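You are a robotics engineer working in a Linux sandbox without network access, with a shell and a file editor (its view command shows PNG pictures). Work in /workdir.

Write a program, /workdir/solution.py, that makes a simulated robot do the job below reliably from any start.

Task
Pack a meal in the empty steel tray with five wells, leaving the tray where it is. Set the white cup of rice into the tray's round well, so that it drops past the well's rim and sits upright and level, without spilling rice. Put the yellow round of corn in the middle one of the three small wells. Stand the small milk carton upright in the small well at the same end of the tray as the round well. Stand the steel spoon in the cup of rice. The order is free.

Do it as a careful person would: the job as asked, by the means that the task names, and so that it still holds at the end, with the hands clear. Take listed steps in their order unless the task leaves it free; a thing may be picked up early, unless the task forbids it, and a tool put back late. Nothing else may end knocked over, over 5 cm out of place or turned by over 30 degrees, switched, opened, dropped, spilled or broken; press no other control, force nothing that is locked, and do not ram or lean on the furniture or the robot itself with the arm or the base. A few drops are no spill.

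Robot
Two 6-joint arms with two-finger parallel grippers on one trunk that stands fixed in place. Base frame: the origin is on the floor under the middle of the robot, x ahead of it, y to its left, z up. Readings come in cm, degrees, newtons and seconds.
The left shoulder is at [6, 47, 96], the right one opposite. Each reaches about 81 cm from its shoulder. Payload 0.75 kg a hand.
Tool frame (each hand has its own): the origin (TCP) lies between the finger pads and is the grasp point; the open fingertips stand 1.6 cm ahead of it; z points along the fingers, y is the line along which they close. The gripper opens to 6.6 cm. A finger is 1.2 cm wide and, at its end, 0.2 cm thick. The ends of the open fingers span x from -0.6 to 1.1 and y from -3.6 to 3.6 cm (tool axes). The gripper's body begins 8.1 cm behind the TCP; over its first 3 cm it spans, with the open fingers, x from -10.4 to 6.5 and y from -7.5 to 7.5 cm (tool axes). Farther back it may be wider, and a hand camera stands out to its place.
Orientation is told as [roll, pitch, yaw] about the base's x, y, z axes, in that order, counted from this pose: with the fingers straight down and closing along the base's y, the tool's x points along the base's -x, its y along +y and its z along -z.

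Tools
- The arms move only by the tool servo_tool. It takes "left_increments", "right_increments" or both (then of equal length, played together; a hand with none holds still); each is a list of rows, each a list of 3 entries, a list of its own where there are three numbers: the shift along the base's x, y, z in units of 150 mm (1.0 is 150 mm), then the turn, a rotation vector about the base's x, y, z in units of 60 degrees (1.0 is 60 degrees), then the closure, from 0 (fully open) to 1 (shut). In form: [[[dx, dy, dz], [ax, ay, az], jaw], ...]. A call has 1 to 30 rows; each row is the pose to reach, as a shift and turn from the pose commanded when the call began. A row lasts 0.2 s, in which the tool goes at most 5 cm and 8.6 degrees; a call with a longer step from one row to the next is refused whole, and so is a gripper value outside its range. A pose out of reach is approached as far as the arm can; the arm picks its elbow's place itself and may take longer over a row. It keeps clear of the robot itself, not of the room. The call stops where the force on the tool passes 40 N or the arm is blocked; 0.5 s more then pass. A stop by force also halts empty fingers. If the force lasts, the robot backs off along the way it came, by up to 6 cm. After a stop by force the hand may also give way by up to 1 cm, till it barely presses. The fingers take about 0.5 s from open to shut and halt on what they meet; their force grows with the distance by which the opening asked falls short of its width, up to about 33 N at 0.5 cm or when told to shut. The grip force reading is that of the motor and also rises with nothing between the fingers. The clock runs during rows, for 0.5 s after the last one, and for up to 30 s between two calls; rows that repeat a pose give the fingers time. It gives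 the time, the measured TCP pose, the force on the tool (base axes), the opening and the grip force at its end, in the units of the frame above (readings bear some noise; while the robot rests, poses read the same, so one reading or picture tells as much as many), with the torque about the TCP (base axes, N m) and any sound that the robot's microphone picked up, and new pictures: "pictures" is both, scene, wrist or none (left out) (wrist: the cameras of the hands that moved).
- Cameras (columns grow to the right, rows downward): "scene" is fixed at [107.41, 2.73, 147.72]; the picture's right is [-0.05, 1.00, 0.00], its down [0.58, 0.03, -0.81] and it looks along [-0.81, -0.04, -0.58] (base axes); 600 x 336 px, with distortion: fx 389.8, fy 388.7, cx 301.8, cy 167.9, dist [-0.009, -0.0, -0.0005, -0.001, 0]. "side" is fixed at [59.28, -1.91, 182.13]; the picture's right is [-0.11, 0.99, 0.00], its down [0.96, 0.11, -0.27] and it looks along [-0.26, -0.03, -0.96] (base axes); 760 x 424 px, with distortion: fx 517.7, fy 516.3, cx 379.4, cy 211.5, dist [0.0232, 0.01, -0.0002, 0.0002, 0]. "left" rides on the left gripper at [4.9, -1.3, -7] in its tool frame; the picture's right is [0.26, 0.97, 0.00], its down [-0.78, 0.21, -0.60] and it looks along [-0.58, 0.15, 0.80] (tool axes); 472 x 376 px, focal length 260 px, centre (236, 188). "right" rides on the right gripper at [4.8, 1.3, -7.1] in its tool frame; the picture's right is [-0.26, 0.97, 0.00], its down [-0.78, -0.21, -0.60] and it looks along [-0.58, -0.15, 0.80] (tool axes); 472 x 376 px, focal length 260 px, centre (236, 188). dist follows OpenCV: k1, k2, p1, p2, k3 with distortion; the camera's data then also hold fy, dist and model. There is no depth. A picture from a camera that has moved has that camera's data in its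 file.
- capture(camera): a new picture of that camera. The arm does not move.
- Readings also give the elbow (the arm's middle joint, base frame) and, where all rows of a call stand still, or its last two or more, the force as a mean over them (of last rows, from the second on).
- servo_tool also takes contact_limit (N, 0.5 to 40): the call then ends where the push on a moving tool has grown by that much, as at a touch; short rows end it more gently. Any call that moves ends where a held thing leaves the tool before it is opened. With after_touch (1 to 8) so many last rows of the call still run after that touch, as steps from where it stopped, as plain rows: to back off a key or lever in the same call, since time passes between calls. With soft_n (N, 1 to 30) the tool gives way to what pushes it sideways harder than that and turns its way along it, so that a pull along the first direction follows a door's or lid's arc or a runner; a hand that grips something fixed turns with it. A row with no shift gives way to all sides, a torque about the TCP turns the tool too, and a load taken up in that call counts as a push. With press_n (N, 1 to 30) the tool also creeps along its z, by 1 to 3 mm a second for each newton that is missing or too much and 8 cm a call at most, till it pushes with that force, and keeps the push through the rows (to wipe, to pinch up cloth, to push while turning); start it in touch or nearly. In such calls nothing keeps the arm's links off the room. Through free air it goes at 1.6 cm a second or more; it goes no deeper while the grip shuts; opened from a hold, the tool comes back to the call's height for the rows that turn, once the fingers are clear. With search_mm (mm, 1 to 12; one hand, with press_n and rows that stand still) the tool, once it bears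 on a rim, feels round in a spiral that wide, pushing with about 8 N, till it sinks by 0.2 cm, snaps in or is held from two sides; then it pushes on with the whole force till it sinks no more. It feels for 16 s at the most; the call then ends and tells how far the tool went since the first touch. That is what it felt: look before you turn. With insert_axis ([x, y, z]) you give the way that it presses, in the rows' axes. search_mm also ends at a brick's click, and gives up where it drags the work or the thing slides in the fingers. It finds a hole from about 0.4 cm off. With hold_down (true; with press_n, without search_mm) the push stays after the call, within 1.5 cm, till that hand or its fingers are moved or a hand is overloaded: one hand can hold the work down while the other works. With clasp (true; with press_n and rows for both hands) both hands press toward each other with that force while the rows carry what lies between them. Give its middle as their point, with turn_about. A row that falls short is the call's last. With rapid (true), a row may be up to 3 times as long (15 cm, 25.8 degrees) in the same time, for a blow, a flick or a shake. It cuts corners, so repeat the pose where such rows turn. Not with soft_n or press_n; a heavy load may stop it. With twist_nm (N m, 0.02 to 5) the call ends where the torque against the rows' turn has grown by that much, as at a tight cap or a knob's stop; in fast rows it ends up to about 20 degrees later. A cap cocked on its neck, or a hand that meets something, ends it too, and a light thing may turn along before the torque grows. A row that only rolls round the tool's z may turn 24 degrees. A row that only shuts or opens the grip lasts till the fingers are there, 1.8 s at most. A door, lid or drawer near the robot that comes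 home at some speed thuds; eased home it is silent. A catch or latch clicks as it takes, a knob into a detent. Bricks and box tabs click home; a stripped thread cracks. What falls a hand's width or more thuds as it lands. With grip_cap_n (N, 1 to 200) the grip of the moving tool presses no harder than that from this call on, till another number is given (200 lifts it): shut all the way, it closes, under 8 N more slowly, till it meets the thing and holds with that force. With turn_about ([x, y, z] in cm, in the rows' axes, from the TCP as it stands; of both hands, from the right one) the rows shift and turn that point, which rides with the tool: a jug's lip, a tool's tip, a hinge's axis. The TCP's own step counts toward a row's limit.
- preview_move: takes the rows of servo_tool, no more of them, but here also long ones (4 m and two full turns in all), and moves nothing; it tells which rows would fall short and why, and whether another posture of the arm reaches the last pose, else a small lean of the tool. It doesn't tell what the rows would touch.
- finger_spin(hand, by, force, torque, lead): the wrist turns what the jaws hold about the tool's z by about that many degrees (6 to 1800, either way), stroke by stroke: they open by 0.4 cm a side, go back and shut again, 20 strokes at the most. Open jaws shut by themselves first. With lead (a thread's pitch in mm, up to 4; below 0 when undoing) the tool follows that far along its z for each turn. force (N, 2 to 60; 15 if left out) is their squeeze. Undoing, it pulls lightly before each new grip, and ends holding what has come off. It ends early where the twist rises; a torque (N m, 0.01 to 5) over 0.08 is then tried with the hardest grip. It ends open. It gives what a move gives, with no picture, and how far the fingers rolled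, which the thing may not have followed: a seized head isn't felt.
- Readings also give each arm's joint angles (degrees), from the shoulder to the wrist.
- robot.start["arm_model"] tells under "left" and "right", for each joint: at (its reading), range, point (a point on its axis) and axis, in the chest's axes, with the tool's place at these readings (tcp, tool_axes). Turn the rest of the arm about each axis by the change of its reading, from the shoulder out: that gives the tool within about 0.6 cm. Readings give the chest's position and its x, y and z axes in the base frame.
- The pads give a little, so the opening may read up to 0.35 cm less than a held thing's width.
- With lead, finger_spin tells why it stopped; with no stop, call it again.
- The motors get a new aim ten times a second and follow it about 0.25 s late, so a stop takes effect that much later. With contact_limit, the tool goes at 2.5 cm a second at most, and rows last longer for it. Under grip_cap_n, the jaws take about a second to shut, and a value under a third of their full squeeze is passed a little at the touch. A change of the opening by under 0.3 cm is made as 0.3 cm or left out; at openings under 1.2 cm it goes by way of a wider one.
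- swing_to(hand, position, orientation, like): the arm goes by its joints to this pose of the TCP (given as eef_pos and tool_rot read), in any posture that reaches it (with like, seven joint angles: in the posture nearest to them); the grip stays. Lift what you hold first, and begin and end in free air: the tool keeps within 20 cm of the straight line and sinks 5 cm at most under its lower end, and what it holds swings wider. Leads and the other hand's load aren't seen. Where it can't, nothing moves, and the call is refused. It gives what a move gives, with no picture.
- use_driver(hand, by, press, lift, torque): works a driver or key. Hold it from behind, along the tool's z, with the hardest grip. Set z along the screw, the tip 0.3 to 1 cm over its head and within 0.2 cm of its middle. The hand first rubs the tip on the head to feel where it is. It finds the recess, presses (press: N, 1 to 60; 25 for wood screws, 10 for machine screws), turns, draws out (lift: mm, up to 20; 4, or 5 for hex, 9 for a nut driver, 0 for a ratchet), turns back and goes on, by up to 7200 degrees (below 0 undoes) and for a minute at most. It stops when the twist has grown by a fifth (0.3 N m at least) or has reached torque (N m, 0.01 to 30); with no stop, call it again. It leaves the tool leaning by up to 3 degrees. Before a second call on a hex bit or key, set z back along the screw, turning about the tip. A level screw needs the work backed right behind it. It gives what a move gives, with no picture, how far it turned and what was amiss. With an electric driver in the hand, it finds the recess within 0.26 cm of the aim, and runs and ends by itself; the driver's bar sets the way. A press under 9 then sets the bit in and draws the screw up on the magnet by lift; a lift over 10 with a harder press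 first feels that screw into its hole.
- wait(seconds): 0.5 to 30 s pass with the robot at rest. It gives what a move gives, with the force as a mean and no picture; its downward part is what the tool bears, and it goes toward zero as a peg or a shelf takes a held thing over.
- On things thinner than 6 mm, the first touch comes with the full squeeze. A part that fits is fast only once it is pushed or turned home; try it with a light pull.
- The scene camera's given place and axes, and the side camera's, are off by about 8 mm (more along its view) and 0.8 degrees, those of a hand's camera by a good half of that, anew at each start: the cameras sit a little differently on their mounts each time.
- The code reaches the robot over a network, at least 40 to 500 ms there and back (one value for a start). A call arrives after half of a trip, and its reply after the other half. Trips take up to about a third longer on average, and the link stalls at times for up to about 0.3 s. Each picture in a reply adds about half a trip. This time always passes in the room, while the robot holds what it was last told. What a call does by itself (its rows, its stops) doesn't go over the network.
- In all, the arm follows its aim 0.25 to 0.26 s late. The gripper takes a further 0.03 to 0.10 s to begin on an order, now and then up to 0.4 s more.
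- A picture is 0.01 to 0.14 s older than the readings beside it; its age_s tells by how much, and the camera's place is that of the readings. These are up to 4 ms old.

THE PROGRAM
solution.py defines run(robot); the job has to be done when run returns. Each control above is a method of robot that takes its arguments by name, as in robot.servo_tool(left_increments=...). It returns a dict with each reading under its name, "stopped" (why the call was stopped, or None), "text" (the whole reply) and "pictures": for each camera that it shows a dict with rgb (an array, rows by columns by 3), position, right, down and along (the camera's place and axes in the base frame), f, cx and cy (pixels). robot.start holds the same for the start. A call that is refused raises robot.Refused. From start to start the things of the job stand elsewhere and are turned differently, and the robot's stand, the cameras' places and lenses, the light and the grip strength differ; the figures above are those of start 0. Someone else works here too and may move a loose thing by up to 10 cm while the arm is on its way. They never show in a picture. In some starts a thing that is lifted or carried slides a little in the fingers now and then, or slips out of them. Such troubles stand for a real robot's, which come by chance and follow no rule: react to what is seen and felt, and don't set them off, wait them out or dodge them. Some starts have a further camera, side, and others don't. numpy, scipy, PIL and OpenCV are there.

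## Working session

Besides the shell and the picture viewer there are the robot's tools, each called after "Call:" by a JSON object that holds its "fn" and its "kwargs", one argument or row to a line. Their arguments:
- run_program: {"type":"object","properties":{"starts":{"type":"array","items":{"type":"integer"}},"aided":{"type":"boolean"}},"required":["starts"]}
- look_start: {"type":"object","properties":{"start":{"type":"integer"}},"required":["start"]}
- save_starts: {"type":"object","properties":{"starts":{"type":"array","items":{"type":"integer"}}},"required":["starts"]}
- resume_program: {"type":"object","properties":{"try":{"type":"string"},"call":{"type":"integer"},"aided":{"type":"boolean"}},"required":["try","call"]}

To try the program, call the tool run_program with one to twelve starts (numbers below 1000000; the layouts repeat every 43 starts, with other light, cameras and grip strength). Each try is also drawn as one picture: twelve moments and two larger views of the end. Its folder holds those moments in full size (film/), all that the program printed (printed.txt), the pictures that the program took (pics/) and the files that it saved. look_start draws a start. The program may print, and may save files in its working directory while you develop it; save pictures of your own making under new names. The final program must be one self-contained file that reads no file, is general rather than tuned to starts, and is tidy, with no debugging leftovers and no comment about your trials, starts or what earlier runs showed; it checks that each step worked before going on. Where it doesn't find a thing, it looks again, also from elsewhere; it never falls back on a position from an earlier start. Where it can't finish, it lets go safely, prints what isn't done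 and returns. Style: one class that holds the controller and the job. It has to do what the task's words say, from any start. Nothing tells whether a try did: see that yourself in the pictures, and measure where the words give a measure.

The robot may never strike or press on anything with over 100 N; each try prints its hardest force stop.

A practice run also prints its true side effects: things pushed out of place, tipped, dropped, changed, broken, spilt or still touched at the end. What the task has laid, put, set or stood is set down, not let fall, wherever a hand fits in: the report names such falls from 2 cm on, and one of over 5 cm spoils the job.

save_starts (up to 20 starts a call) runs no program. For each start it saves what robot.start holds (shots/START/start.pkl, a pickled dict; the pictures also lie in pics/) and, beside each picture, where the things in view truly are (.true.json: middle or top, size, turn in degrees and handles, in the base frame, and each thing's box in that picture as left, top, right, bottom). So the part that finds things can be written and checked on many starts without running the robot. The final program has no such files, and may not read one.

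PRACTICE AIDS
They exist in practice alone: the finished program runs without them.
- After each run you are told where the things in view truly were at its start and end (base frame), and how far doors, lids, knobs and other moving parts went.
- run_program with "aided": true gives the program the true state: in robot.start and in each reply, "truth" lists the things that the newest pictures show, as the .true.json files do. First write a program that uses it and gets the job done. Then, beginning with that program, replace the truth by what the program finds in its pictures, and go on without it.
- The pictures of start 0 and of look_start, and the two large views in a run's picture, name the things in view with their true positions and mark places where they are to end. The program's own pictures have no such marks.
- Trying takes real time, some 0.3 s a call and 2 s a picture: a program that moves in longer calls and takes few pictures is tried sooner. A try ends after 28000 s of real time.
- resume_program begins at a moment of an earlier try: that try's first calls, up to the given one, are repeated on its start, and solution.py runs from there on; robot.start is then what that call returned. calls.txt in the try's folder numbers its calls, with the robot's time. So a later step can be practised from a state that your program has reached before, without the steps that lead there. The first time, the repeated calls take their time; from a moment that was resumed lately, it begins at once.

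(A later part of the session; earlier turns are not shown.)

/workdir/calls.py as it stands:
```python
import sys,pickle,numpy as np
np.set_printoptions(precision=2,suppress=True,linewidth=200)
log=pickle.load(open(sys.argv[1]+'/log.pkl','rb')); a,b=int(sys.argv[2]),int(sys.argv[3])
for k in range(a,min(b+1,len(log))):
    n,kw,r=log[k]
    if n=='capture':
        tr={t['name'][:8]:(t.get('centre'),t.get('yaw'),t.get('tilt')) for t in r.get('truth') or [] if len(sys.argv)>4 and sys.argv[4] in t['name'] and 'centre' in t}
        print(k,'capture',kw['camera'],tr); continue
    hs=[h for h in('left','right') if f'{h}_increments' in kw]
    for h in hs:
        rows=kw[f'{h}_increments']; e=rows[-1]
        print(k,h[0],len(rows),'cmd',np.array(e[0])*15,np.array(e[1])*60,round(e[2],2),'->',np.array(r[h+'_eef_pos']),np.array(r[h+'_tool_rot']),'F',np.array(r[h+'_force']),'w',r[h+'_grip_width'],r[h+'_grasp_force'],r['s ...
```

Call:
{"fn": "run_program", "kwargs": {
  "starts": [161,204,197,188,189,172,174,180,181,194,200,202]
}}

```text
start 161: the program ran to its end; ended at 345 s after 175 calls; force stops 0; side effects: none; picture: runs/032_start161/film.png
truly, at the start (base frame, cm): rice measuring cup middle [39.7, -28.2, 88.5], turned -18.0 degrees; left meal tray round well top [59.6, -11.3, 85.3], turned -2.0 degrees; corn round middle [53.2, 19.3, 86.8], turned 11.0 degrees; left meal tray middle small well top [49.9, -2.4, 85.3], turned -2.0 degrees; small plain milk carton middle [39.2, 9.2, 89.7], turned 24.0 degrees; left meal tray corner well top [49.6, -11.7, 85.3], turned -2.0 degrees; tasting spoon middle [34.4, -11.2, 85.2], turned -74.0 degrees; counter cloth middle [39.4, 26.8, 85.1], its own corners [[49.5, 20.9, 85.1], [49.4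, 21.1, 85.3], [29.4, 21.4, 85.2], [29.5, 21.1, 85.1]], 52% lying open; steel meal tray middle [55.3, -2.6, 87.3], turned -2.0 degrees
truly, at the end (base frame, cm): rice measuring cup middle [60.1, -11.3, 88.9], turned -79.0 degrees; left meal tray round well top [59.7, -11.3, 85.3], turned -2.0 degrees; corn round middle [50.0, -2.5, 87.1], turned -10.0 degrees; left meal tray middle small well top [49.9, -2.4, 85.3], turned -2.0 degrees; small plain milk carton middle [50.8, -11.8, 90.1], turned -2.0 degrees; left meal tray corner well top [49.7, -11.7, 85.3], turned -2.0 degrees; tasting spoon middle [62.2, -7.5, 92.7], turned -119.0 degrees; counter cloth middle [39.4, 26.8, 85.1], its own corners [[49.5, 20.9, 85.1], [49.4, 21.1, 85.3], [29.4, 21.4, 85.2], [29.5, 21.1, 85.1]], 52% lying open; label printer start button middle [58.3, 35.0, 93.2], slid to -0.0 (shut 0.0, open 0.5); cup sealer lever middle [65.2, -50.0, 110.3], turned to -0.0 degrees (shut 0.0, open 63.0); cup sealer switch middle [48.7, -64.5, 89.0], turned to 0.0 degrees (shut 0.0, open 90.0)
truly, parts that move: cup sealer lever turns from 0 (shut) to 63 (open) degrees: -0 at the start, -0 to -0 on the way, -0 at the end; label printer start button slides from 0 (shut) to 5 (open) mm: -0 at the start, -0 to -0 on the way, -0 at the end; packing counter third column first drawer slides from 0 (shut) to 432 (open) mm: 0 at the start, 0 to 0 on the way, 0 at the end; sealing film roll turns from 0 (shut) to 360 (open) degrees: 0 at the start, 0 to 0 on the way, 0 at the end; cup sealer switch turns from 0 (shut) to 90 (open) degrees: 0 at the start, 0 to 0 on the way, 0 at the end

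start 204: the program ran to its end; ended at 661 s after 263 calls; force stops 0; side effects: tea spoon0 was dropped, not set down; picture: runs/032_start204/film.png
truly, at the start (base frame, cm): rice measuring cup middle [39.7, -28.2, 88.5], turned -18.0 degrees; left meal tray round well top [59.6, -11.3, 85.3], turned -2.0 degrees; corn round middle [53.2, 19.3, 86.8], turned 11.0 degrees; left meal tray middle small well top [49.9, -2.4, 85.3], turned -2.0 degrees; small plain milk carton middle [39.2, 9.2, 89.7], turned 24.0 degrees; left meal tray corner well top [49.6, -11.7, 85.3], turned -2.0 degrees; tasting spoon middle [34.4, -11.2, 85.2], turned -74.0 degrees; counter cloth middle [39.4, 26.8, 85.1], its own corners [[49.5, 20.9, 85.1], [49.4, 21.1, 85.3], [29.4, 21.4, 85.2], [29.5, 21.1, 85.1]], 52% lying open; steel meal tray middle [55.3, -2.6, 87.3], turned -2.0 degrees; cup sealer lever middle [65.2, -50.0, 110.3], turned to -0.0 degrees (shut 0.0, open 63.0); label printer start button middle [58.3, 35.0, 93.2], slid to -0.0 (shut 0.0, open 0.5)
truly, at the end (base frame, cm): rice measuring cup middle [59.8, -11.1, 88.9], turned -66.0 degrees; left meal tray round well top [59.6, -11.3, 85.3], turned -2.0 degrees; corn round middle [49.5, -2.4, 87.1], turned -31.0 degrees; left meal tray middle small well top [49.9, -2.4, 85.3], turned -2.0 degrees; small plain milk carton middle [50.1, -11.8, 90.1], turned -1.0 degrees; left meal tray corner well top [49.6, -11.7, 85.3], turned -2.0 degrees; tasting spoon middle [15.6, -7.4, 4.8], turned 69.0 degrees; counter cloth middle [39.1, 26.8, 85.2], its own corners [[48.9, 20.3, 85.1], [48.7, 20.5, 85.3], [29.0, 21.8, 85.3], [28.9, 21.5, 85.1]], 52% lying open; label printer start button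 middle [58.3, 35.0, 93.2], slid to -0.0 (shut 0.0, open 0.5); cup sealer lever middle [65.2, -50.0, 110.3], turned to -0.0 degrees (shut 0.0, open 63.0)
truly, parts that move: cup sealer lever turns from 0 (shut) to 63 (open) degrees: -0 at the start, -0 to -0 on the way, -0 at the end; label printer start button slides from 0 (shut) to 5 (open) mm: -0 at the start, -0 to -0 on the way, -0 at the end; packing counter third column first drawer slides from 0 (shut) to 432 (open) mm: 0 at the start, 0 to 0 on the way, 0 at the end; sealing film roll turns from 0 (shut) to 360 (open) degrees: 0 at the start, 0 to 0 on the way, 0 at the end; cup sealer switch turns from 0 (shut) to 90 (open) degrees: 0 at the start, 0 to 0 on the way, 0 at the end

start 197: the program ran to its end; ended at 417 s after 206 calls; force stops 0; side effects: none; picture: runs/032_start197/film.png
truly, at the start (base frame, cm): rice measuring cup middle [45.9, -39.9, 88.5], turned 9.0 degrees; left meal tray round well top [49.8, -18.9, 85.3], turned -101.0 degrees; corn round middle [52.3, 10.5, 86.8], turned 144.0 degrees; left meal tray middle small well top [60.2, -10.8, 85.3], turned -101.0 degrees; small plain milk carton middle [35.8, -1.6, 89.7], turned 117.0 degrees; left meal tray corner well top [51.0, -9.0, 85.3], turned -101.0 degrees; tasting spoon middle [32.3, -22.9, 85.2], turned 105.0 degrees; counter cloth middle [39.4, 31.8, 85.1], its own corners [[49.5, 25.9, 85.1], [49.4, 26.1, 85.3], [29.4, 26.4, 85.2], [29.5, 26.1, 85.1]], 52% lying open; label printer start button middle [58.3, 40.0, 93.2], slid to -0.0 (shut 0.0, open 0.5); cup sealer lever middle [65.2, -45.0, 110.3], turned to -0.0 degrees (shut 0.0, open 63.0)
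truly, at the end (base frame, cm): rice measuring cup middle [50.0, -18.3, 88.9], turned 12.0 degrees; left meal tray round well top [50.0, -18.6, 85.3], turned -102.0 degrees; corn round middle [60.2, -10.6, 87.1], turned 131.0 degrees; left meal tray middle small well top [60.5, -10.5, 85.3], turned -102.0 degrees; small plain milk carton middle [51.3, -8.3, 90.1], turned 78.0 degrees; left meal tray corner well top [51.4, -8.6, 85.3], turned -102.0 degrees; tasting spoon middle [46.9, -15.6, 93.1], turned -39.0 degrees; counter cloth middle [39.4, 31.8, 85.1], its own corners [[49.5, 25.9, 85.1], [49.4, 26.1, 85.3], [29.4, 26.4, 85.2], [29.5, 26.1, 85.1]], 52% lying open; label printer start button middle [58.3, 40.0, 93.2], slid to -0.0 (shut 0.0, open 0.5); cup sealer lever middle [65.2, -45.0, 110.3], turned to -0.0 degrees (shut 0.0, open 63.0); cup sealer switch middle [48.7, -59.5, 89.0], turned to 0.0 degrees (shut 0.0, open 90.0); steel meal tray middle [59.4, -15.8, 87.3], turned -102.0 degrees
truly, parts that move: label printer start button slides from 0 (shut) to 5 (open) mm: -0 at the start, -0 to -0 on the way, -0 at the end; cup sealer lever turns from 0 (shut) to 63 (open) degrees: -0 at the start, -0 to -0 on the way, -0 at the end; cup sealer switch turns from 0 (shut) to 90 (open) degrees: 0 at the start, 0 to 0 on the way, 0 at the end; packing counter third column first drawer slides from 0 (shut) to 432 (open) mm: 0 at the start, 0 to 0 on the way, 0 at the end; sealing film roll turns from 0 (shut) to 360 (open) degrees: 0 at the start, 0 to 0 on the way, 0 at the end; packing counter third column second drawer slides from 0 (shut) to 432 (open) mm: 0 at the start, 0 to 0 on the way, 0 at the end

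start 188: the program ran to its end; ended at 389 s after 167 calls; force stops 0; side effects: none; picture: runs/032_start188/film.png
truly, at the start (base frame, cm): rice measuring cup middle [46.2, -29.3, 88.5], turned -96.0 degrees; left meal tray round well top [49.8, -9.6, 85.3], turned -90.0 degrees; corn round middle [43.4, 14.2, 86.8], turned -47.0 degrees; left meal tray middle small well top [58.4, 0.4, 85.3], turned -90.0 degrees; small plain milk carton middle [39.7, 4.5, 89.7], turned 46.0 degrees; left meal tray corner well top [49.1, 0.4, 85.3], turned -90.0 degrees; tasting spoon middle [35.3, -17.3, 85.2], turned 113.0 degrees; counter cloth middle [39.4, 26.8, 85.1], its own corners [[49.5, 20.9, 85.1], [49.4, 21.1, 85.3], [29.4, 21.4, 85.2], [29.5, 21.1, 85.1]], 52% lying open; steel meal tray middle [58.4, -5.0, 87.3], turned -90.0 degrees
truly, at the end (base frame, cm): rice measuring cup middle [50.3, -9.4, 88.9], turned -97.0 degrees; left meal tray round well top [50.0, -9.4, 85.3], turned -90.0 degrees; corn round middle [58.4, 0.6, 87.1], turned -2.0 degrees; left meal tray middle small well top [58.6, 0.7, 85.3], turned -90.0 degrees; small plain milk carton middle [49.5, 0.5, 90.1], turned 95.0 degrees; left meal tray corner well top [49.3, 0.6, 85.3], turned -90.0 degrees; tasting spoon middle [54.5, -10.9, 92.9], turned 158.0 degrees; counter cloth middle [39.4, 26.8, 85.1], its own corners [[49.5, 20.9, 85.1], [49.4, 21.1, 85.3], [29.4, 21.4, 85.2], [29.5, 21.1, 85.1]], 52% lying open; label printer start button middle [58.3, 35.0, 93.2], slid to -0.0 (shut 0.0, open 0.5); cup sealer lever middle [65.2, -50.0, 110.3], turned to -0.0 degrees (shut 0.0, open 63.0)
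truly, parts that move: label printer start button slides from 0 (shut) to 5 (open) mm: -0 at the start, -0 to -0 on the way, -0 at the end; cup sealer lever turns from 0 (shut) to 63 (open) degrees: -0 at the start, -0 to -0 on the way, -0 at the end; packing counter third column first drawer slides from 0 (shut) to 432 (open) mm: 0 at the start, 0 to 0 on the way, 0 at the end; sealing film roll turns from 0 (shut) to 360 (open) degrees: 0 at the start, 0 to 0 on the way, 0 at the end; cup sealer switch turns from 0 (shut) to 90 (open) degrees: 0 at the start, 0 to 0 on the way, 0 at the end

start 189: the program ran to its end; ended at 402 s after 201 calls; force stops 0; side effects: none; picture: runs/032_start189/film.png
truly, at the start (base frame, cm): rice measuring cup middle [53.1, -31.2, 88.5], turned -177.0 degrees; left meal tray round well top [62.4, -7.9, 85.3], turned 85.0 degrees; corn round middle [42.2, 17.7, 86.8], turned 20.0 degrees; left meal tray middle small well top [52.9, -17.1, 85.3], turned 85.0 degrees; small plain milk carton middle [34.0, 11.4, 89.7], turned 5.0 degrees; left meal tray corner well top [62.2, -17.9, 85.3], turned 85.0 degrees; tasting spoon middle [33.4, -20.1, 85.2], turned 93.0 degrees; counter cloth middle [39.4, 26.9, 85.1], its own corners [[49.5, 20.9, 85.1], [49.4, 21.1, 85.3], [29.4, 21.4, 85.2], [29.4, 21.1, 85.1]], 52% lying open; steel meal tray middle [53.4, -11.7, 87.3], turned 85.0 degrees
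truly, at the end (base frame, cm): rice measuring cup middle [62.2, -7.7, 88.9], turned 171.0 degrees; left meal tray round well top [62.4, -7.9, 85.3], turned 85.0 degrees; corn round middle [52.8, -17.2, 87.1], turned 30.0 degrees; left meal tray middle small well top [52.9, -17.1, 85.3], turned 85.0 degrees; small plain milk carton middle [62.0, -17.9, 90.1], turned -11.0 degrees; left meal tray corner well top [62.2, -17.9, 85.3], turned 85.0 degrees; tasting spoon middle [58.3, -7.5, 93.2], turned -3.0 degrees; counter cloth middle [39.4, 26.9, 85.1], its own corners [[49.5, 20.9, 85.1], [49.4, 21.1, 85.3], [29.4, 21.4, 85.2], [29.4, 21.1, 85.1]], 52% lying open; label printer start button middle [58.3, 35.0, 93.2], slid to -0.0 (shut 0.0, open 0.5); cup sealer lever middle [65.2, -50.0, 110.3], turned to -0.0 degrees (shut 0.0, open 63.0); steel meal tray middle [53.4, -11.7, 87.3], turned 85.0 degrees
truly, parts that move: label printer start button slides from 0 (shut) to 5 (open) mm: -0 at the start, -0 to -0 on the way, -0 at the end; cup sealer lever turns from 0 (shut) to 63 (open) degrees: -0 at the start, -0 to -0 on the way, -0 at the end; packing counter third column first drawer slides from 0 (shut) to 432 (open) mm: 0 at the start, 0 to 0 on the way, 0 at the end; sealing film roll turns from 0 (shut) to 360 (open) degrees: 0 at the start, 0 to 0 on the way, 0 at the end; cup sealer switch turns from 0 (shut) to 90 (open) degrees: 0 at the start, 0 to 0 on the way, 0 at the end

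start 172: the program ran to its end; ended at 392 s after 166 calls; force stops 0; side effects: none; picture: runs/032_start172/film.png
truly, at the start (base frame, cm): rice measuring cup middle [43.6, -23.5, 88.5], turned -164.0 degrees; left meal tray round well top [50.5, -4.6, 85.3], turned -90.0 degrees; corn round middle [56.6, 24.4, 86.8], turned 75.0 degrees; left meal tray middle small well top [59.1, 5.4, 85.3], turned -90.0 degrees; small plain milk carton middle [35.4, 11.8, 89.7], turned 94.0 degrees; left meal tray corner well top [49.8, 5.4, 85.3], turned -90.0 degrees; tasting spoon middle [32.8, -7.6, 85.2], turned -113.0 degrees; counter cloth middle [39.4, 31.8, 85.1], its own corners [[49.5, 25.9, 85.1], [49.4, 26.1, 85.3], [29.4, 26.4, 85.2], [29.5, 26.1, 85.1]], 52% lying open; steel meal tray middle [59.1, 0.0, 87.3], turned -90.0 degrees; cup sealer lever middle [65.2, -45.0, 110.3], turned to -0.0 degrees (shut 0.0, open 63.0)
truly, at the end (base frame, cm): rice measuring cup middle [50.2, -4.3, 88.9], turned -172.0 degrees; left meal tray round well top [50.3, -4.2, 85.3], turned -90.0 degrees; corn round middle [58.9, 5.5, 87.1], turned 39.0 degrees; left meal tray middle small well top [59.0, 5.7, 85.3], turned -90.0 degrees; small plain milk carton middle [49.6, 5.7, 90.1], turned 90.0 degrees; left meal tray corner well top [49.7, 5.8, 85.3], turned -90.0 degrees; tasting spoon middle [46.3, -4.1, 93.2], turned 2.0 degrees; counter cloth middle [39.4, 31.8, 85.1], its own corners [[49.5, 25.9, 85.1], [49.4, 26.1, 85.3], [29.4, 26.4, 85.2], [29.5, 26.1, 85.1]], 52% lying open; label printer start button middle [58.3, 40.0, 93.2], slid to -0.0 (shut 0.0, open 0.5); cup sealer lever middle [65.2, -45.0, 110.3], turned to -0.0 degrees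 (shut 0.0, open 63.0); cup sealer switch middle [48.7, -59.5, 89.0], turned to 0.0 degrees (shut 0.0, open 90.0)
truly, parts that move: cup sealer lever turns from 0 (shut) to 63 (open) degrees: -0 at the start, -0 to -0 on the way, -0 at the end; label printer start button slides from 0 (shut) to 5 (open) mm: -0 at the start, -0 to -0 on the way, -0 at the end; cup sealer switch turns from 0 (shut) to 90 (open) degrees: 0 at the start, 0 to 0 on the way, 0 at the end; packing counter third column first drawer slides from 0 (shut) to 432 (open) mm: 0 at the start, 0 to 0 on the way, 0 at the end; sealing film roll turns from 0 (shut) to 360 (open) degrees: 0 at the start, 0 to 0 on the way, 0 at the end

start 174: the program ran to its end; ended at 418 s after 193 calls; force stops 0; side effects: none; picture: runs/032_start174/film.png
truly, at the start (base frame, cm): rice measuring cup middle [44.1, -33.7, 88.5], turned -169.0 degrees; left meal tray round well top [61.1, -10.6, 85.3], turned 3.0 degrees; corn round middle [47.8, 19.4, 86.8], turned 162.0 degrees; left meal tray middle small well top [50.7, -2.5, 85.3], turned 3.0 degrees; small plain milk carton middle [40.0, 6.8, 89.7], turned 158.0 degrees; left meal tray corner well top [51.2, -11.8, 85.3], turned 3.0 degrees; tasting spoon middle [37.9, -12.3, 85.2], turned -94.0 degrees; counter cloth middle [39.4, 31.8, 85.1], its own corners [[49.5, 25.9, 85.1], [49.4, 26.1, 85.3], [29.4, 26.4, 85.2], [29.5, 26.1, 85.1]], 52% lying open; steel meal tray middle [56.1, -2.2, 87.3], turned 3.0 degrees; cup sealer lever middle [65.2, -45.0, 110.3], turned to -0.0 degrees (shut 0.0, open 63.0)
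truly, at the end (base frame, cm): rice measuring cup middle [61.0, -11.0, 88.9], turned -152.0 degrees; left meal tray round well top [61.1, -10.6, 85.3], turned 3.0 degrees; corn round middle [50.8, -2.8, 87.1], turned 162.0 degrees; left meal tray middle small well top [50.7, -2.5, 85.3], turned 3.0 degrees; small plain milk carton middle [51.4, -10.7, 90.1], turned -178.0 degrees; left meal tray corner well top [51.2, -11.8, 85.3], turned 3.0 degrees; tasting spoon middle [62.9, -7.4, 92.2], turned -116.0 degrees; counter cloth middle [39.4, 31.8, 85.1], its own corners [[49.5, 25.9, 85.1], [49.4, 26.1, 85.3], [29.4, 26.4, 85.2], [29.5, 26.1, 85.1]], 52% lying open; label printer start button middle [58.3, 40.0, 93.2], slid to -0.0 (shut 0.0, open 0.5); cup sealer lever middle [65.2, -45.0, 110.3], turned to -0.0 degrees (shut 0.0, open 63.0); cup sealer switch middle [48.7, -59.5, 89.0], turned to 0.0 degrees (shut 0.0, open 90.0)
truly, parts that move: cup sealer lever turns from 0 (shut) to 63 (open) degrees: -0 at the start, -0 to -0 on the way, -0 at the end; cup sealer switch turns from 0 (shut) to 90 (open) degrees: 0 at the start, 0 to 0 on the way, 0 at the end; label printer start button slides from 0 (shut) to 5 (open) mm: -0 at the start, -0 to -0 on the way, -0 at the end; packing counter third column first drawer slides from 0 (shut) to 432 (open) mm: 0 at the start, 0 to 0 on the way, 0 at the end; sealing film roll turns from 0 (shut) to 360 (open) degrees: 0 at the start, 0 to 0 on the way, 0 at the end

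start 180: the program ran to its end; ended at 343 s after 174 calls; force stops 0; side effects: none; picture: runs/032_start180/film.png
truly, at the start (base frame, cm): rice measuring cup middle [36.6, -34.4, 88.5], turned 33.0 degrees; left meal tray round well top [54.5, -16.3, 85.3], turned -61.0 degrees; corn round middle [50.7, 19.8, 86.8], turned -170.0 degrees; left meal tray middle small well top [57.1, -3.4, 85.3], turned -61.0 degrees; small plain milk carton middle [33.6, 8.3, 89.7], turned 37.0 degrees; left meal tray corner well top [48.9, -7.9, 85.3], turned -61.0 degrees; tasting spoon middle [32.9, -10.4, 85.2], turned 91.0 degrees; counter cloth middle [39.4, 31.8, 85.1], its own corners [[49.5, 25.9, 85.1], [49.4, 26.1, 85.3], [29.4, 26.4, 85.2], [29.5, 26.1, 85.1]], 52% lying open; steel meal tray middle [59.7, -8.1, 87.3], turned -61.0 degrees; cup sealer lever middle [65.2, -45.0, 110.3], turned to -0.0 degrees (shut 0.0, open 63.0)
truly, at the end (base frame, cm): rice measuring cup middle [54.6, -16.2, 88.9], turned 54.0 degrees; left meal tray round well top [54.4, -16.3, 85.3], turned -61.0 degrees; corn round middle [57.4, -3.4, 87.1], turned -163.0 degrees; left meal tray middle small well top [57.0, -3.4, 85.3], turned -61.0 degrees; small plain milk carton middle [49.3, -7.9, 90.1], turned 30.0 degrees; left meal tray corner well top [48.9, -8.0, 85.3], turned -61.0 degrees; tasting spoon middle [58.7, -17.8, 92.8], turned 159.0 degrees; counter cloth middle [39.4, 31.8, 85.1], its own corners [[49.5, 25.9, 85.1], [49.4, 26.1, 85.3], [29.4, 26.4, 85.2], [29.5, 26.1, 85.1]], 52% lying open; label printer start button middle [58.3, 40.0, 93.2], slid to -0.0 (shut 0.0, open 0.5); cup sealer lever middle [65.2, -45.0, 110.3], turned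 to -0.0 degrees (shut 0.0, open 63.0); cup sealer switch middle [48.7, -59.5, 89.0], turned to 0.0 degrees (shut 0.0, open 90.0)
truly, parts that move: cup sealer lever turns from 0 (shut) to 63 (open) degrees: -0 at the start, -0 to -0 on the way, -0 at the end; label printer start button slides from 0 (shut) to 5 (open) mm: -0 at the start, -0 to -0 on the way, -0 at the end; cup sealer switch turns from 0 (shut) to 90 (open) degrees: 0 at the start, 0 to 0 on the way, 0 at the end; packing counter third column first drawer slides from 0 (shut) to 432 (open) mm: 0 at the start, 0 to 0 on the way, 0 at the end; sealing film roll turns from 0 (shut) to 360 (open) degrees: 0 at the start, 0 to 0 on the way, 0 at the end

start 181: the program ran to its end; ended at 386 s after 168 calls; force stops 0; side effects: none; picture: runs/032_start181/film.png
truly, at the start (base frame, cm): rice measuring cup middle [40.2, -17.1, 88.5], turned -172.0 degrees; left meal tray round well top [49.8, 0.4, 85.3], turned -90.0 degrees; corn round middle [48.2, 21.8, 86.8], turned 179.0 degrees; left meal tray middle small well top [58.4, 10.4, 85.3], turned -90.0 degrees; small plain milk carton middle [34.9, 18.3, 89.7], turned -156.0 degrees; left meal tray corner well top [49.1, 10.4, 85.3], turned -90.0 degrees; tasting spoon middle [35.0, -1.8, 85.2], turned -119.0 degrees; counter cloth middle [39.4, 36.8, 85.1], its own corners [[49.5, 30.9, 85.1], [49.4, 31.1, 85.3], [29.4, 31.4, 85.2], [29.5, 31.1, 85.1]], 52% lying open; steel meal tray middle [58.4, 5.0, 87.3], turned -90.0 degrees
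truly, at the end (base frame, cm): rice measuring cup middle [49.5, 0.5, 88.9], turned -171.0 degrees; left meal tray round well top [49.8, 0.4, 85.3], turned -90.0 degrees; corn round middle [58.4, 10.5, 87.1], turned 138.0 degrees; left meal tray middle small well top [58.4, 10.4, 85.3], turned -90.0 degrees; small plain milk carton middle [49.7, 10.3, 90.1], turned -179.0 degrees; left meal tray corner well top [49.1, 10.4, 85.3], turned -90.0 degrees; tasting spoon middle [53.5, -0.3, 92.3], turned 170.0 degrees; counter cloth middle [39.4, 36.8, 85.1], its own corners [[49.5, 30.9, 85.1], [49.4, 31.1, 85.3], [29.4, 31.4, 85.2], [29.5, 31.1, 85.1]], 52% lying open; label printer start button middle [58.3, 45.0, 93.2], slid to -0.0 (shut 0.0, open 0.5); cup sealer lever middle [65.2, -40.0, 110.3], turned to -0.0 degrees (shut 0.0, open 63.0)
truly, parts that move: cup sealer lever turns from 0 (shut) to 63 (open) degrees: -0 at the start, -0 to -0 on the way, -0 at the end; label printer start button slides from 0 (shut) to 5 (open) mm: -0 at the start, -0 to -0 on the way, -0 at the end; packing counter third column first drawer slides from 0 (shut) to 432 (open) mm: 0 at the start, 0 to 0 on the way, 0 at the end; cup sealer switch turns from 0 (shut) to 90 (open) degrees: 0 at the start, 0 to 0 on the way, 0 at the end; sealing film roll turns from 0 (shut) to 360 (open) degrees: 0 at the start, 0 to 0 on the way, 0 at the end

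start 194: the program ran to its end; ended at 361 s after 207 calls; force stops 0; side effects: none; picture: runs/032_start194/film.png
truly, at the start (base frame, cm): rice measuring cup middle [45.1, -38.7, 88.5], turned -62.0 degrees; left meal tray round well top [54.4, -5.6, 85.3], turned 179.0 degrees; corn round middle [57.0, 9.4, 86.8], turned 25.0 degrees; left meal tray middle small well top [64.2, -14.4, 85.3], turned 179.0 degrees; small plain milk carton middle [46.4, 5.5, 89.7], turned 110.0 degrees; left meal tray corner well top [64.4, -5.1, 85.3], turned 179.0 degrees; tasting spoon middle [37.4, -8.5, 85.2], turned 112.0 degrees; steel meal tray middle [58.8, -14.3, 87.3], turned 179.0 degrees; counter cloth middle [44.4, 31.8, 85.1], its own corners [[54.5, 25.9, 85.1], [54.4, 26.1, 85.3], [34.4, 26.4, 85.2], [34.5, 26.1, 85.1]], 52% lying open; cup sealer lever middle [70.2, -45.0, 110.3], turned to -0.0 degrees (shut 0.0, open 63.0); cup sealer switch middle [53.7, -59.5, 89.0], turned to 0.0 degrees (shut 0.0, open 90.0)
truly, at the end (base frame, cm): rice measuring cup middle [54.9, -5.6, 88.9], turned -58.0 degrees; left meal tray round well top [54.5, -5.6, 85.3], turned 179.0 degrees; corn round middle [64.4, -14.5, 87.1], turned 26.0 degrees; left meal tray middle small well top [64.3, -14.5, 85.3], turned 179.0 degrees; small plain milk carton middle [64.5, -5.4, 90.1], turned 147.0 degrees; left meal tray corner well top [64.5, -5.2, 85.3], turned 179.0 degrees; tasting spoon middle [50.9, -4.7, 93.5], turned -12.0 degrees; counter cloth middle [44.4, 31.8, 85.1], its own corners [[54.5, 25.9, 85.1], [54.4, 26.1, 85.3], [34.4, 26.4, 85.2], [34.5, 26.1, 85.1]], 52% lying open; label printer start button middle [63.3, 40.0, 93.2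], slid to -0.0 (shut 0.0, open 0.5); cup sealer switch middle [53.7, -59.5, 89.0], turned to 0.0 degrees (shut 0.0, open 90.0)
truly, parts that move: cup sealer lever turns from 0 (shut) to 63 (open) degrees: -0 at the start, -0 to -0 on the way, -0 at the end; cup sealer switch turns from 0 (shut) to 90 (open) degrees: 0 at the start, 0 to 0 on the way, 0 at the end; label printer start button slides from 0 (shut) to 5 (open) mm: -0 at the start, -0 to -0 on the way, -0 at the end; packing counter third column first drawer slides from 0 (shut) to 432 (open) mm: 0 at the start, 0 to 0 on the way, 0 at the end; sealing film roll turns from 0 (shut) to 360 (open) degrees: 0 at the start, 0 to 0 on the way, 0 at the end

start 200: the program ran to its end; ended at 332 s after 169 calls; force stops 0; side effects: none; picture: runs/032_start200/film.png
truly, at the start (base frame, cm): rice measuring cup middle [58.5, -21.8, 88.5], turned -5.0 degrees; left meal tray round well top [53.4, -4.1, 85.3], turned -90.0 degrees; corn round middle [53.6, 17.8, 86.8], turned -175.0 degrees; left meal tray middle small well top [62.0, 5.9, 85.3], turned -90.0 degrees; small plain milk carton middle [43.3, 15.8, 89.7], turned 162.0 degrees; left meal tray corner well top [52.7, 5.9, 85.3], turned -90.0 degrees; tasting spoon middle [37.8, -10.1, 85.2], turned -83.0 degrees; cup sealer switch middle [53.7, -59.5, 89.0], turned to 0.0 degrees (shut 0.0, open 90.0); counter cloth middle [44.4, 31.8, 85.1], its own corners [[54.5, 25.9, 85.1], [54.4, 26.1, 85.3], [34.4, 26.4, 85.2], [34.5, 26.1, 85.1]], 52% lying open; steel meal tray middle [62.0, 0.5, 87.3], turned -90.0 degrees
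truly, at the end (base frame, cm): rice measuring cup middle [53.8, -3.9, 88.9], turned -6.0 degrees; left meal tray round well top [53.6, -3.9, 85.3], turned -90.0 degrees; corn round middle [62.3, 6.3, 87.1], turned -148.0 degrees; left meal tray middle small well top [62.2, 6.1, 85.3], turned -90.0 degrees; small plain milk carton middle [53.1, 6.0, 90.1], turned 180.0 degrees; left meal tray corner well top [52.9, 6.1, 85.3], turned -90.0 degrees; tasting spoon middle [49.8, -3.2, 93.2], turned -11.0 degrees; counter cloth middle [44.4, 31.8, 85.1], its own corners [[54.5, 25.9, 85.1], [54.4, 26.1, 85.3], [34.4, 26.4, 85.2], [34.5, 26.1, 85.1]], 52% lying open; label printer start button middle [63.3, 40.0, 93.2], slid to -0.0 (shut 0.0, open 0.5)
truly, parts that move: cup sealer switch turns from 0 (shut) to 90 (open) degrees: 0 at the start, 0 to 0 on the way, 0 at the end; label printer start button slides from 0 (shut) to 5 (open) mm: -0 at the start, -0 to -0 on the way, -0 at the end; cup sealer lever turns from 0 (shut) to 63 (open) degrees: -0 at the start, -0 to -0 on the way, -0 at the end; packing counter third column first drawer slides from 0 (shut) to 432 (open) mm: 0 at the start, 0 to 0 on the way, 0 at the end; sealing film roll turns from 0 (shut) to 360 (open) degrees: 0 at the start, 0 to 0 on the way, 0 at the end

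start 202: the program ran to its end; ended at 583 s after 249 calls; force stops 0; side effects: none; picture: runs/032_start202/film.png
truly, at the start (base frame, cm): rice measuring cup middle [43.9, -18.9, 88.5], turned -156.0 degrees; left meal tray round well top [60.7, 15.2, 85.3], turned 98.0 degrees; corn round middle [34.6, 27.7, 86.8], turned -29.0 degrees; left meal tray middle small well top [53.6, 4.1, 85.3], turned 98.0 degrees; small plain milk carton middle [32.1, 18.8, 89.7], turned 159.0 degrees; left meal tray corner well top [62.8, 5.4, 85.3], turned 98.0 degrees; tasting spoon middle [32.3, 2.6, 85.2], turned -93.0 degrees; steel meal tray middle [52.8, 9.4, 87.3], turned 98.0 degrees; counter cloth middle [39.4, 41.8, 85.1], its own corners [[49.5, 35.9, 85.1], [49.4, 36.1, 85.3], [29.4, 36.4, 85.2], [29.5, 36.1, 85.1]], 52% lying open
truly, at the end (base frame, cm): rice measuring cup middle [60.9, 14.9, 88.9], turned -120.0 degrees; left meal tray round well top [60.7, 15.1, 85.3], turned 98.0 degrees; corn round middle [53.8, 4.0, 87.1], turned 28.0 degrees; left meal tray middle small well top [53.6, 4.0, 85.3], turned 98.0 degrees; small plain milk carton middle [62.9, 5.1, 90.1], turned -142.0 degrees; left meal tray corner well top [62.8, 5.3, 85.3], turned 98.0 degrees; tasting spoon middle [65.5, 15.7, 93.2], turned -172.0 degrees; counter cloth middle [39.4, 41.8, 85.1], its own corners [[49.5, 35.9, 85.1], [49.4, 36.1, 85.3], [29.4, 36.4, 85.2], [29.5, 36.1, 85.1]], 52% lying open; cup sealer switch middle [48.7, -49.5, 89.0], turned to 0.0 degrees (shut 0.0, open 90.0); cup sealer lever middle [65.2, -35.0, 110.3], turned to -0.0 degrees (shut 0.0, open 63.0); label printer start button middle [58.3, 50.0, 93.2], slid to -0.0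 (shut 0.0, open 0.5); steel meal tray middle [52.8, 9.4, 87.3], turned 98.0 degrees
truly, parts that move: cup sealer switch turns from 0 (shut) to 90 (open) degrees: 0 at the start, 0 to 0 on the way, 0 at the end; cup sealer lever turns from 0 (shut) to 63 (open) degrees: -0 at the start, -0 to -0 on the way, -0 at the end; label printer start button slides from 0 (shut) to 5 (open) mm: -0 at the start, -0 to -0 on the way, -0 at the end; packing counter third column first drawer slides from 0 (shut) to 432 (open) mm: 0 at the start, 0 to 0 on the way, 0 at the end; sealing film roll turns from 0 (shut) to 360 (open) degrees: 0 at the start, 0 to 0 on the way, 0 at the end
```

```bash
cd /workdir; python rep.py runs/032* 2>&1 | cut -c1-200; sed -n '/plan spoon/,$p' runs/032_start204/out.txt | cut -c1-190
```

```text
== 032_start161  minlik 0.49 The meal is packed. cpu 54 t 344.7
   [81 t168] load cup [ 39.62 -28.11  95.31] y-1 t12 0.67 [-0.29 -0.72  1.18  5.56  6.15  5.13] 1.56
== 032_start172  minlik 0.46 The meal is packed. cpu 53 t 392.2
== 032_start174  minlik 0.36 The meal is packed. cpu 64 t 417.5
   [147 t312] stop left stopped in row 9 (left hand): the held thing left the tool; the commanded pose is now the  [ 53.7  43.8  53.3  21.8  59.8 133. ]
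   Setback: the left arm stopped in row 9 (left hand): the held thing left the tool.
   [184 t395] at put spoon [-0.4  -0.32 -1.1   0.01 -0.26 -0.04] 6.50
== 032_start180  minlik 0.46 The meal is packed. cpu 56 t 342.7
   [80 t163] load cup [ 36.51 -34.05  95.84] y1 t9 0.61 [-0.24  0.84  0.98 -9.19 -3.09  1.4 ] 1.36
== 032_start181  minlik 0.39 The meal is packed. cpu 52 t 385.4
   [160 t365] at put spoon [-0.22  0.29 -1.08 -0.39 -0.87  0.47] 5.10
== 032_start188  minlik 0.49 The meal is packed. cpu 60 t 389.1
== 032_start189  minlik 0.49 The meal is packed. cpu 63 t 401.7
== 032_start194  minlik 0.48 The meal is packed. cpu 56 t 361.4
== 032_start197  minlik 0.44 The meal is packed. cpu 59 t 417.2
   [126 t256] at put cup [ 0.12  0.13  1.16  0.69 -1.28 -0.12] 4.20
== 032_start200  minlik 0.46 The meal is packed. cpu 55 t 332.3
== 032_start202  minlik 0.32 The meal is packed. cpu 87 t 582.5
   [28 t74] doubt spoon [32.06  2.39 85.4 ] y-95 t0 0.36
   [99 t260] load cup [ 43.64 -19.63  95.48] y1 t12 0.68 [-0.29 -1.01  0.73 10.85 -3.67 -0.1 ] 1.42
   [204 t476] stop left stopped in row 8 (left hand): the held thing left the tool; the commanded pose is now the  [ 51.5  21.7  87.8  12.7  62.6 135.5]
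   Setback: the left arm stopped in row 8 (left hand): the held thing left the tool.
== 032_start204  minlik 0.24 Not done: the spoon. cpu 151 t 660.8
   [81 t182] load cup [ 39.45 -27.52  96.2 ] y3 t14 0.67 [ 0.64 -0.96  1.2   8.53  8.78  2.5 ] 1.51
   [140 t302] doubt spoon [ 34.73 -10.58  85.37] y-74 t0 0.26
   Setback: the spoon is no longer where it was.
   [168 t371] stop right stopped in row 7 (right hand): the held thing left the tool; the commanded pose is now the [ 60.2  28.8  53.5 -17.9 111.7 130.3]
   Setback: the right arm stopped in row 7 (right hand): the held thing left the tool.
   [178 t393] doubt spoon [ 29.44 -13.09  85.26] y-98 t0 0.19
   [180 t403] doubt spoon [44.81 -2.77 85.3 ] y-82 t0 0.18
   [182 t415] doubt spoon [44.64 -0.66 85.3 ] y-81 t0 0.16
   Setback: the spoon is not in the left hand.
   [232 t563] doubt spoon [40.53 25.93 85.28] y-7 t0 0.36
   [234 t573] doubt spoon [40.57 25.99 85.27] y-6 t0 0.36
   [237 t587] doubt spoon [40.66 23.24 85.23] y-10 t0 0.34
[134 t286] plan spoon right m1.00 pick[33.56 -7.02 86.56] t15 put[62.36 -6.66 97.07] t55 e0.0 
[136 t293] rival spoon [32.06 -2.65 85.3 ] y-98 t0 0.19
[136 t293] believe spoon [ 34.69 -10.44  85.37] y-74 t0 0.37
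[140 t302] rival spoon [32.6  -2.59 85.3 ] y104 t0 0.22
[140 t302] doubt spoon [ 34.73 -10.58  85.37] y-74 t0 0.26
Setback: the spoon is no longer where it was.
[149 t322] believe spoon [ 34.76 -10.75  85.44] y-75 t2 0.48
[149 t322] plan spoon right m1.00 pick[33.91 -7.8  86.77] t16 put[62.15 -7.03 96.47] t55 e0.0 
[152 t336] rival spoon [ 34.26 -11.    85.29] y-67 t0 0.33
[152 t336] believe spoon [ 34.83 -10.81  85.23] y-74 t2 0.50
[156 t345] rival spoon [ 34.75 -10.76  85.32] y-74 t0 0.65
[156 t345] believe spoon [ 34.76 -10.84  85.23] y-74 t2 0.67
[162 t361] at grip spoon [ 0.2   0.02  0.33  1.05 -0.63  0.01]
[163 t363] shut spoon 0.97 20.70
[167 t366] load spoon [ 34.97 -10.89  92.03] y-72 t6 0.57 [ 0.01  0.12 -0.26 -0.19 -3.03 -1.62] 0.97
[168 t371] stop right stopped in row 7 (right hand): the held thing left the tool; the commanded pose is now the [ 60.2  28.8  53.5 -17.9 111.7 130.3]
Setback: the right arm stopped in row 7 (right hand): the held thing left the tool.
[178 t393] doubt spoon [ 29.44 -13.09  85.26] y-98 t0 0.19
[180 t403] doubt spoon [44.81 -2.77 85.3 ] y-82 t0 0.18
[182 t415] doubt spoon [44.64 -0.66 85.3 ] y-81 t0 0.16
[208 t493] believe spoon [41.27 25.94 85.24] y-6 t0 0.39
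[208 t493] plan spoon left m1.00 pick[35.7  26.48 86.25] t30 put[57.84 -4.34 98.26] t80 e0.0 
[210 t513] rival spoon [36.31 32.54 85.3 ] y180 t0 0.32
[210 t513] believe spoon [41.37 26.34 85.25] y-2 t0 0.24
[214 t521] rival spoon [36.74 26.22 85.3 ] y-172 t0 0.40
[214 t521] believe spoon [41.45 26.41 85.26] y-1 t0 0.30
[221 t538] at grip spoon [ 0.29 -0.37  0.46 -0.39 -0.88 -0.31]
[222 t541] shut spoon 0.18 33.00
Setback: the spoon is not in the left hand.
[232 t563] doubt spoon [40.53 25.93 85.28] y-7 t0 0.36
[234 t573] doubt spoon [40.57 25.99 85.27] y-6 t0 0.36
[237 t587] doubt spoon [40.66 23.24 85.23] y-10 t0 0.34
[263 t661] believe spoon [40.71 26.08 85.56] y-7 t14 0.39
Not done: the spoon.
cpu 151 t 660.8
```

```bash
cd /workdir; grep -H "left the tool;" runs/*/out.txt | grep " stop " | sed 's/runs.//; s/.out.txt//' | cut -c1-75 > /tmp/sl.txt; while read l; do r=${l%%:*}; k=$(echo "$l" | sed 's/.*:\[\([0-9]*\) t.*/\1/'); echo "$l | $(awk -v k=$k '{n=substr($1,2)+0} /shut/ && n<k {s=$0} END{print s}' runs/$r/out.txt)"; done < /tmp/sl.txt; python calls.py runs/032_start204 163 170 | cut -c1-210;  python calls.py runs/032_start174 142 148 | cut -c1-210; python calls.py runs/032_start202 199 205 | cut -c1-210; python calls.py runs/030_start147 185 190 | cut -c1-210
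```

```text
014_start1:[95 t212] stop left stopped in row 10 (left hand): the held thin | [94 t209] shut carton 3.04 6.10
014_start6:[112 t206] stop right stopped in row 8 (right hand): the held th | [111 t203] shut cup 1.62 23.60
015_start14:[131 t267] stop right stopped in row 6 (right hand): the held t | [130 t265] shut spoon 0.97 22.90
016_start17:[102 t200] stop right stopped in row 10 (right hand): the held | [101 t197] shut cup 1.64 22.00
016_start20:[71 t164] stop right stopped in row 10 (right hand): the held t | [70 t161] shut cup 1.51 23.70
016_start20:[94 t206] stop right stopped in row 8 (right hand): the held th | [93 t204] shut cup 1.54 24.00
016_start20:[115 t248] stop right stopped in row 9 (right hand): the held t | [114 t245] shut cup 1.51 23.70
018_start0:[74 t170] stop right stopped in row 10 (right hand): the held th | [73 t167] shut cup 1.55 22.30
018_start28:[68 t149] stop right stopped in row 14 (right hand): the held t | [64 t142] shut cup 1.54 20.10
018_start30:[70 t157] stop right stopped in row 10 (right hand): the held t | [69 t154] shut cup 1.59 22.00
018_start30:[132 t286] stop right stopped in row 10 (right hand): the held | [131 t283] shut cup 1.63 23.00
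019_start44:[143 t300] stop left stopped in row 6 (left hand): the held thi | [138 t292] shut carton 3.10 6.00
019_start48:[128 t256] stop right stopped in row 10 (right hand): the held | [127 t253] shut cup 1.61 19.90
028_start106:[180 t425] stop right stopped in row 10 (right hand): the held | [179 t421] shut spoon 1.07 22.70
030_start147:[97 t195] stop right stopped in row 7 (right hand): the held t | [96 t192] shut cup 1.55 24.30
030_start147:[189 t360] stop right stopped in row 10 (right hand): the held | [185 t354] shut spoon 1.01 23.70
030_start149:[110 t242] stop left stopped in row 22 (left hand): the held t | [106 t234] shut cup 1.65 23.60
030_start150:[68 t144] stop right stopped in row 9 (right hand): the held t | [67 t141] shut cup 1.57 26.30
032_start174:[147 t312] stop left stopped in row 9 (left hand): the held th | [146 t309] shut spoon 1.06 22.90
032_start202:[204 t476] stop left stopped in row 8 (left hand): the held th | [203 t473] shut spoon 0.97 20.90
032_start204:[168 t371] stop right stopped in row 7 (right hand): the held | [163 t363] shut spoon 0.97 20.70
163 r 3 cmd [0. 0. 0.] [0. 0. 0.] 1.0 -> [34.17 -8.57 87.13] [  3.8 -18.6 -74.6] F [-8.9 -9.7  6.9] w 0.97 20.7  
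164 r 9 cmd [-0. -0.  9.] [-0.  0. -0.] 1.0 -> [34.27 -8.73 93.62] [  2.1 -20.6 -74.5] F [-0.4 -0.8 -8.8] w 0.97 21.1  
165 capture scene {}
166 capture side {}
167 capture right {}
168 r 25 cmd [10.86 -0.   11.4 ] [ 42.94   6.09 -12.63] 1.0 -> [ 33.02 -11.25 104.93] [  1.6 -22.2 -75.1] F [ 7.  11.2  6.7] w 0.0 24.7 stopped in row 7 (right hand): the held thing left the tool; the commanded
169 r 3 cmd [0. 0. 0.] [0. 0. 0.] 0.76 -> [ 32.98 -11.3  104.97] [  1.5 -22.4 -75.1] F [-4.6 -9.9 -5.4] w 1.58 0.2  
170 r 2 cmd [-0. -0.  1.] [-0.  0.  0.] 0.76 -> [ 32.95 -11.4  106.15] [  1.6 -22.3 -75.2] F [ -9.9 -18.5 -10.4] w 1.58 0.0  
142 l 2 cmd [ 0.09 -1.13 -0.9 ] [-0.13 -0.09  0.63] 0.58 -> [38.06 -6.86 87.55] [-2.2 32.7 86.3] F [-11.1  16.1   1.2] w 2.81 0.0  
143 l 2 cmd [ 0.04 -0.21  0.08] [ 0.15 -0.05 -0.28] 0.58 -> [38.28 -7.23 87.74] [-2.5 32.6 86.2] F [-13.6  17.8  -0.8] w 2.81 0.0  
144 l 2 cmd [-0.19  0.14 -0.1 ] [ 0.03  0.24 -0.37] 0.58 -> [38.15 -7.29 87.68] [-2.4 32.8 85.8] F [ 3.8 -5.1  4.3] w 2.81 0.1  
145 l 22 cmd [0. 0. 0.] [0. 0. 0.] 0.58 -> [38.18 -7.38 87.14] [-2.7 33.2 85.6] F [-2.4  6.   7.6] w 2.83 1.4  
146 l 3 cmd [0. 0. 0.] [0. 0. 0.] 1.0 -> [38.07 -7.48 87.12] [-2.6 33.4 85.7] F [ 2.  -1.5  8.3] w 1.06 22.9  
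147 l 9 cmd [-0. -0.  9.] [ 0.  0. -0.] 1.0 -> [38.06 -7.4  92.68] [-0.6 30.8 86.5] F [-3.4  2.9 -1.1] w 0.0 19.2 stopped in row 9 (left hand): the held thing left the tool; the commanded pose is now the measur
148 l 3 cmd [0. 0. 0.] [0. 0. 0.] 0.76 -> [38.05 -7.39 92.68] [-0.5 30.8 86.5] F [-2.9  4.4 -1.6] w 1.6 0.1  
199 l 2 cmd [-0.01 -0.51 -1.19] [0.14 0.05 0.04] 0.58 -> [32.71  7.45 87.23] [ 2.7 15.2 89.3] F [-1.4  4.3  4.6] w 2.77 0.1  
200 l 2 cmd [ 0.05 -0.21  0.15] [-0.15 -0.24  0.06] 0.58 -> [32.63  7.29 87.12] [ 2.7 15.2 89.4] F [-8.7 12.   0.6] w 2.77 0.1  
201 l 2 cmd [ 0.13 -0.05  0.26] [-0.14 -0.24 -0.04] 0.58 -> [32.69  7.15 87.37] [ 2.8 15.3 89.3] F [-9.2 11.6 -0.8] w 2.77 0.1  
202 l 22 cmd [0. 0. 0.] [0. 0. 0.] 0.58 -> [32.91  6.96 86.75] [ 2.3 15.7 89.4] F [ 2.5  0.2 12.1] w 2.79 0.7  
203 l 3 cmd [0. 0. 0.] [0. 0. 0.] 1.0 -> [32.76  6.84 86.76] [ 2.2 16.  89.2] F [ 2.4 -1.  11.3] w 0.97 20.9  
204 l 10 cmd [ 0. -0.  9.] [-0.  0. -0.] 1.0 -> [32.67  7.16 92.32] [ 3.5 13.6 89.5] F [ 5.2 -4.9  3.5] w 0.0 24.2 stopped in row 8 (left hand): the held thing left the tool; the commanded pose is now the measu
205 l 3 cmd [0. 0. 0.] [0. 0. 0.] 0.76 -> [32.67  7.18 92.3 ] [ 3.4 13.6 89.5] F [ 4.1 -3.2  1.6] w 1.6 0.1  
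185 r 3 cmd [0. 0. 0.] [0. 0. 0.] 1.0 -> [32.35 -7.27 86.56] [ 2.4 14.  87.1] F [ 4.9  7.6 10. ] w 1.01 23.7  
186 r 9 cmd [0. 0. 9.] [-0.  0.  0.] 1.0 -> [32.16 -7.4  93.17] [ 3.8 16.4 87.2] F [ 0.6  0.6 -8.3] w 1.01 23.8  
187 capture scene {}
188 capture right {}
189 r 25 cmd [ 9.44  2.91 12.7 ] [55.    3.06  6.57] 1.0 -> [ 31.34  -9.01 108.15] [ 2.1 13.8 89.2] F [-5.8 -9.7 -6.7] w 0.0 15.0 stopped in row 10 (right hand): the held thing left the tool; the commanded pose
190 r 3 cmd [0. 0. 0.] [0. 0. 0.] 0.76 -> [ 31.37  -9.   108.24] [ 2.  13.7 89.2] F [ -8.8 -16.1 -11.2] w 1.6 0.1  
```

```bash
cd /workdir; python - <<'E'
import pickle,numpy as np
np.set_printoptions(precision=1,suppress=True,linewidth=200)
for run,k,h in (('032_start204',168,'right'),('032_start174',147,'left'),('032_start202',204,'left'),('030_start147',189,'right')):
    log=pickle.load(open(f'runs/{run}/log.pkl','rb')); n,kw,r=log[k]
    p0=[l[2] for l in log[:k] if h+'_eef_pos' in l[2]][-1]
    print(run,p0[h+'_eef_pos'],p0['t'],r['t'],r['text'][:400].replace('\n',' | '))
    print(np.array([np.r_[np.array(p0[h+'_eef_pos'])+15*np.array(x[0]),60*np.array(x[1])] for x in kw[h+'_increments']])[:14:2].T)
E
```

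```text
032_start204 [34.27, -8.73, 93.62] 365.9 371.0 t: 371.0 | left_eef_pos: [27.52, 32.96, 114.18] | left_tool_rot: [2.8, -1.5, -48.5] | left_force: [0.2, -0.3, 0.7] | left_ft_torque: [0.0, -0.03, -0.02] | left_grip_width: 6.59 | left_grasp_force: 0.0 | left_joint angles: [35.0, -18.8, 0.0, 93.7, -2.5, 103.0, -14.1] | left_elbow: [2.7, 49.3, 126.26] | right_eef_pos: [33.02, -11.25, 104.93] | right_tool_rot: [1.6, -22.2, -75.1] | right_force: [7.0, 11.2, 6.7] | right_ft_t
[[ 34.2  33.8  33.2  32.5  32.2  33.5  32.3]
 [ -8.9  -9.8 -10.8 -11.8 -12.2 -10.8 -12.8]
 [ 94.2  97.4 101.1 104.9 108.7 110.9 109. ]
 [ -0.2  -0.9  -1.7  -2.4  -1.3   4.2  -0. ]
 [ -0.   -0.1  -0.1   0.2  -0.6  -5.2   0.9]
 [ -0.   -0.2  -0.5  -1.   -1.1   0.7  -1.5]]
032_start174 [38.07, -7.48, 87.12] 309.0 311.9 t: 311.9 | left_eef_pos: [38.06, -7.4, 92.68] | left_tool_rot: [-0.6, 30.8, 86.5] | left_force: [-3.4, 2.9, -1.1] | left_ft_torque: [-0.19, -0.27, 0.08] | left_grip_width: 0.0 | left_grasp_force: 19.2 | left_joint angles: [53.7, 43.8, 0.0, 53.3, 21.8, 59.8, 133.0] | left_elbow: [20.8, 26.81, 113.5] | right_eef_pos: [26.55, -34.33, 113.15] | right_tool_rot: [-0.1, 1.2, 46.3] | right_force: [0.4, 1.4, 3.4] | right_ft_torqu
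[[38.1 38.1 38.1 38.1 38.1]
 [-7.5 -7.5 -7.5 -7.5 -7.5]
 [87.6 90.1 93.1 95.6 96.1]
 [-0.   0.  -0.  -0.   0. ]
 [-0.  -0.  -0.  -0.   0. ]
 [-0.  -0.  -0.  -0.  -0. ]]
032_start202 [32.76, 6.84, 86.76] 473.0 475.9 t: 475.9 | left_eef_pos: [32.67, 7.16, 92.32] | left_tool_rot: [3.5, 13.6, 89.5] | left_force: [5.2, -4.9, 3.5] | left_ft_torque: [0.22, 0.34, -0.11] | left_grip_width: 0.0 | left_grasp_force: 24.2 | left_joint angles: [51.5, 21.7, 0.0, 87.8, 12.7, 62.6, 135.5] | left_elbow: [16.3, 34.01, 121.72] | right_eef_pos: [27.35, -32.88, 113.72] | right_tool_rot: [0.4, -0.7, 48.5] | right_force: [0.4, 0.2, -0.3] | right_ft_torque
[[32.8 32.8 32.8 32.8 32.8]
 [ 6.8  6.8  6.8  6.8  6.8]
 [87.2 89.3 91.9 94.5 95.8]
 [-0.  -0.   0.  -0.   0. ]
 [ 0.  -0.   0.  -0.   0. ]
 [ 0.   0.   0.  -0.  -0. ]]
030_start147 [32.16, -7.4, 93.17] 356.0 359.8 t: 359.8 | left_eef_pos: [26.74, 34.01, 113.69] | left_tool_rot: [0.7, 2.8, -47.3] | left_force: [-3.4, 2.8, -3.1] | left_ft_torque: [-0.2, -0.12, -0.01] | left_grip_width: 6.61 | left_grasp_force: 0.0 | left_joint angles: [33.2, -18.2, 0.0, 94.2, -1.4, 106.6, -14.6] | left_elbow: [2.91, 48.99, 126.41] | right_eef_pos: [31.34, -9.01, 108.15] | right_tool_rot: [2.1, 13.8, 89.2] | right_force: [-5.8, -9.7, -6.7] | right_ft
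[[ 32.1  31.7  31.3  30.9  31.5  31.   31.9]
 [ -7.5  -8.2  -9.   -9.8  -9.1 -10.2  -9.5]
 [ 93.8  96.9 100.7 104.5 107.5 106.4 105.4]
 [ -0.1  -0.5  -1.   -1.3   2.5   2.7   9.7]
 [ -0.   -0.1  -0.2  -0.3  -3.2   2.1   4.5]
 [  0.1   0.3   0.7   0.9   1.6   3.6   5.9]]
```

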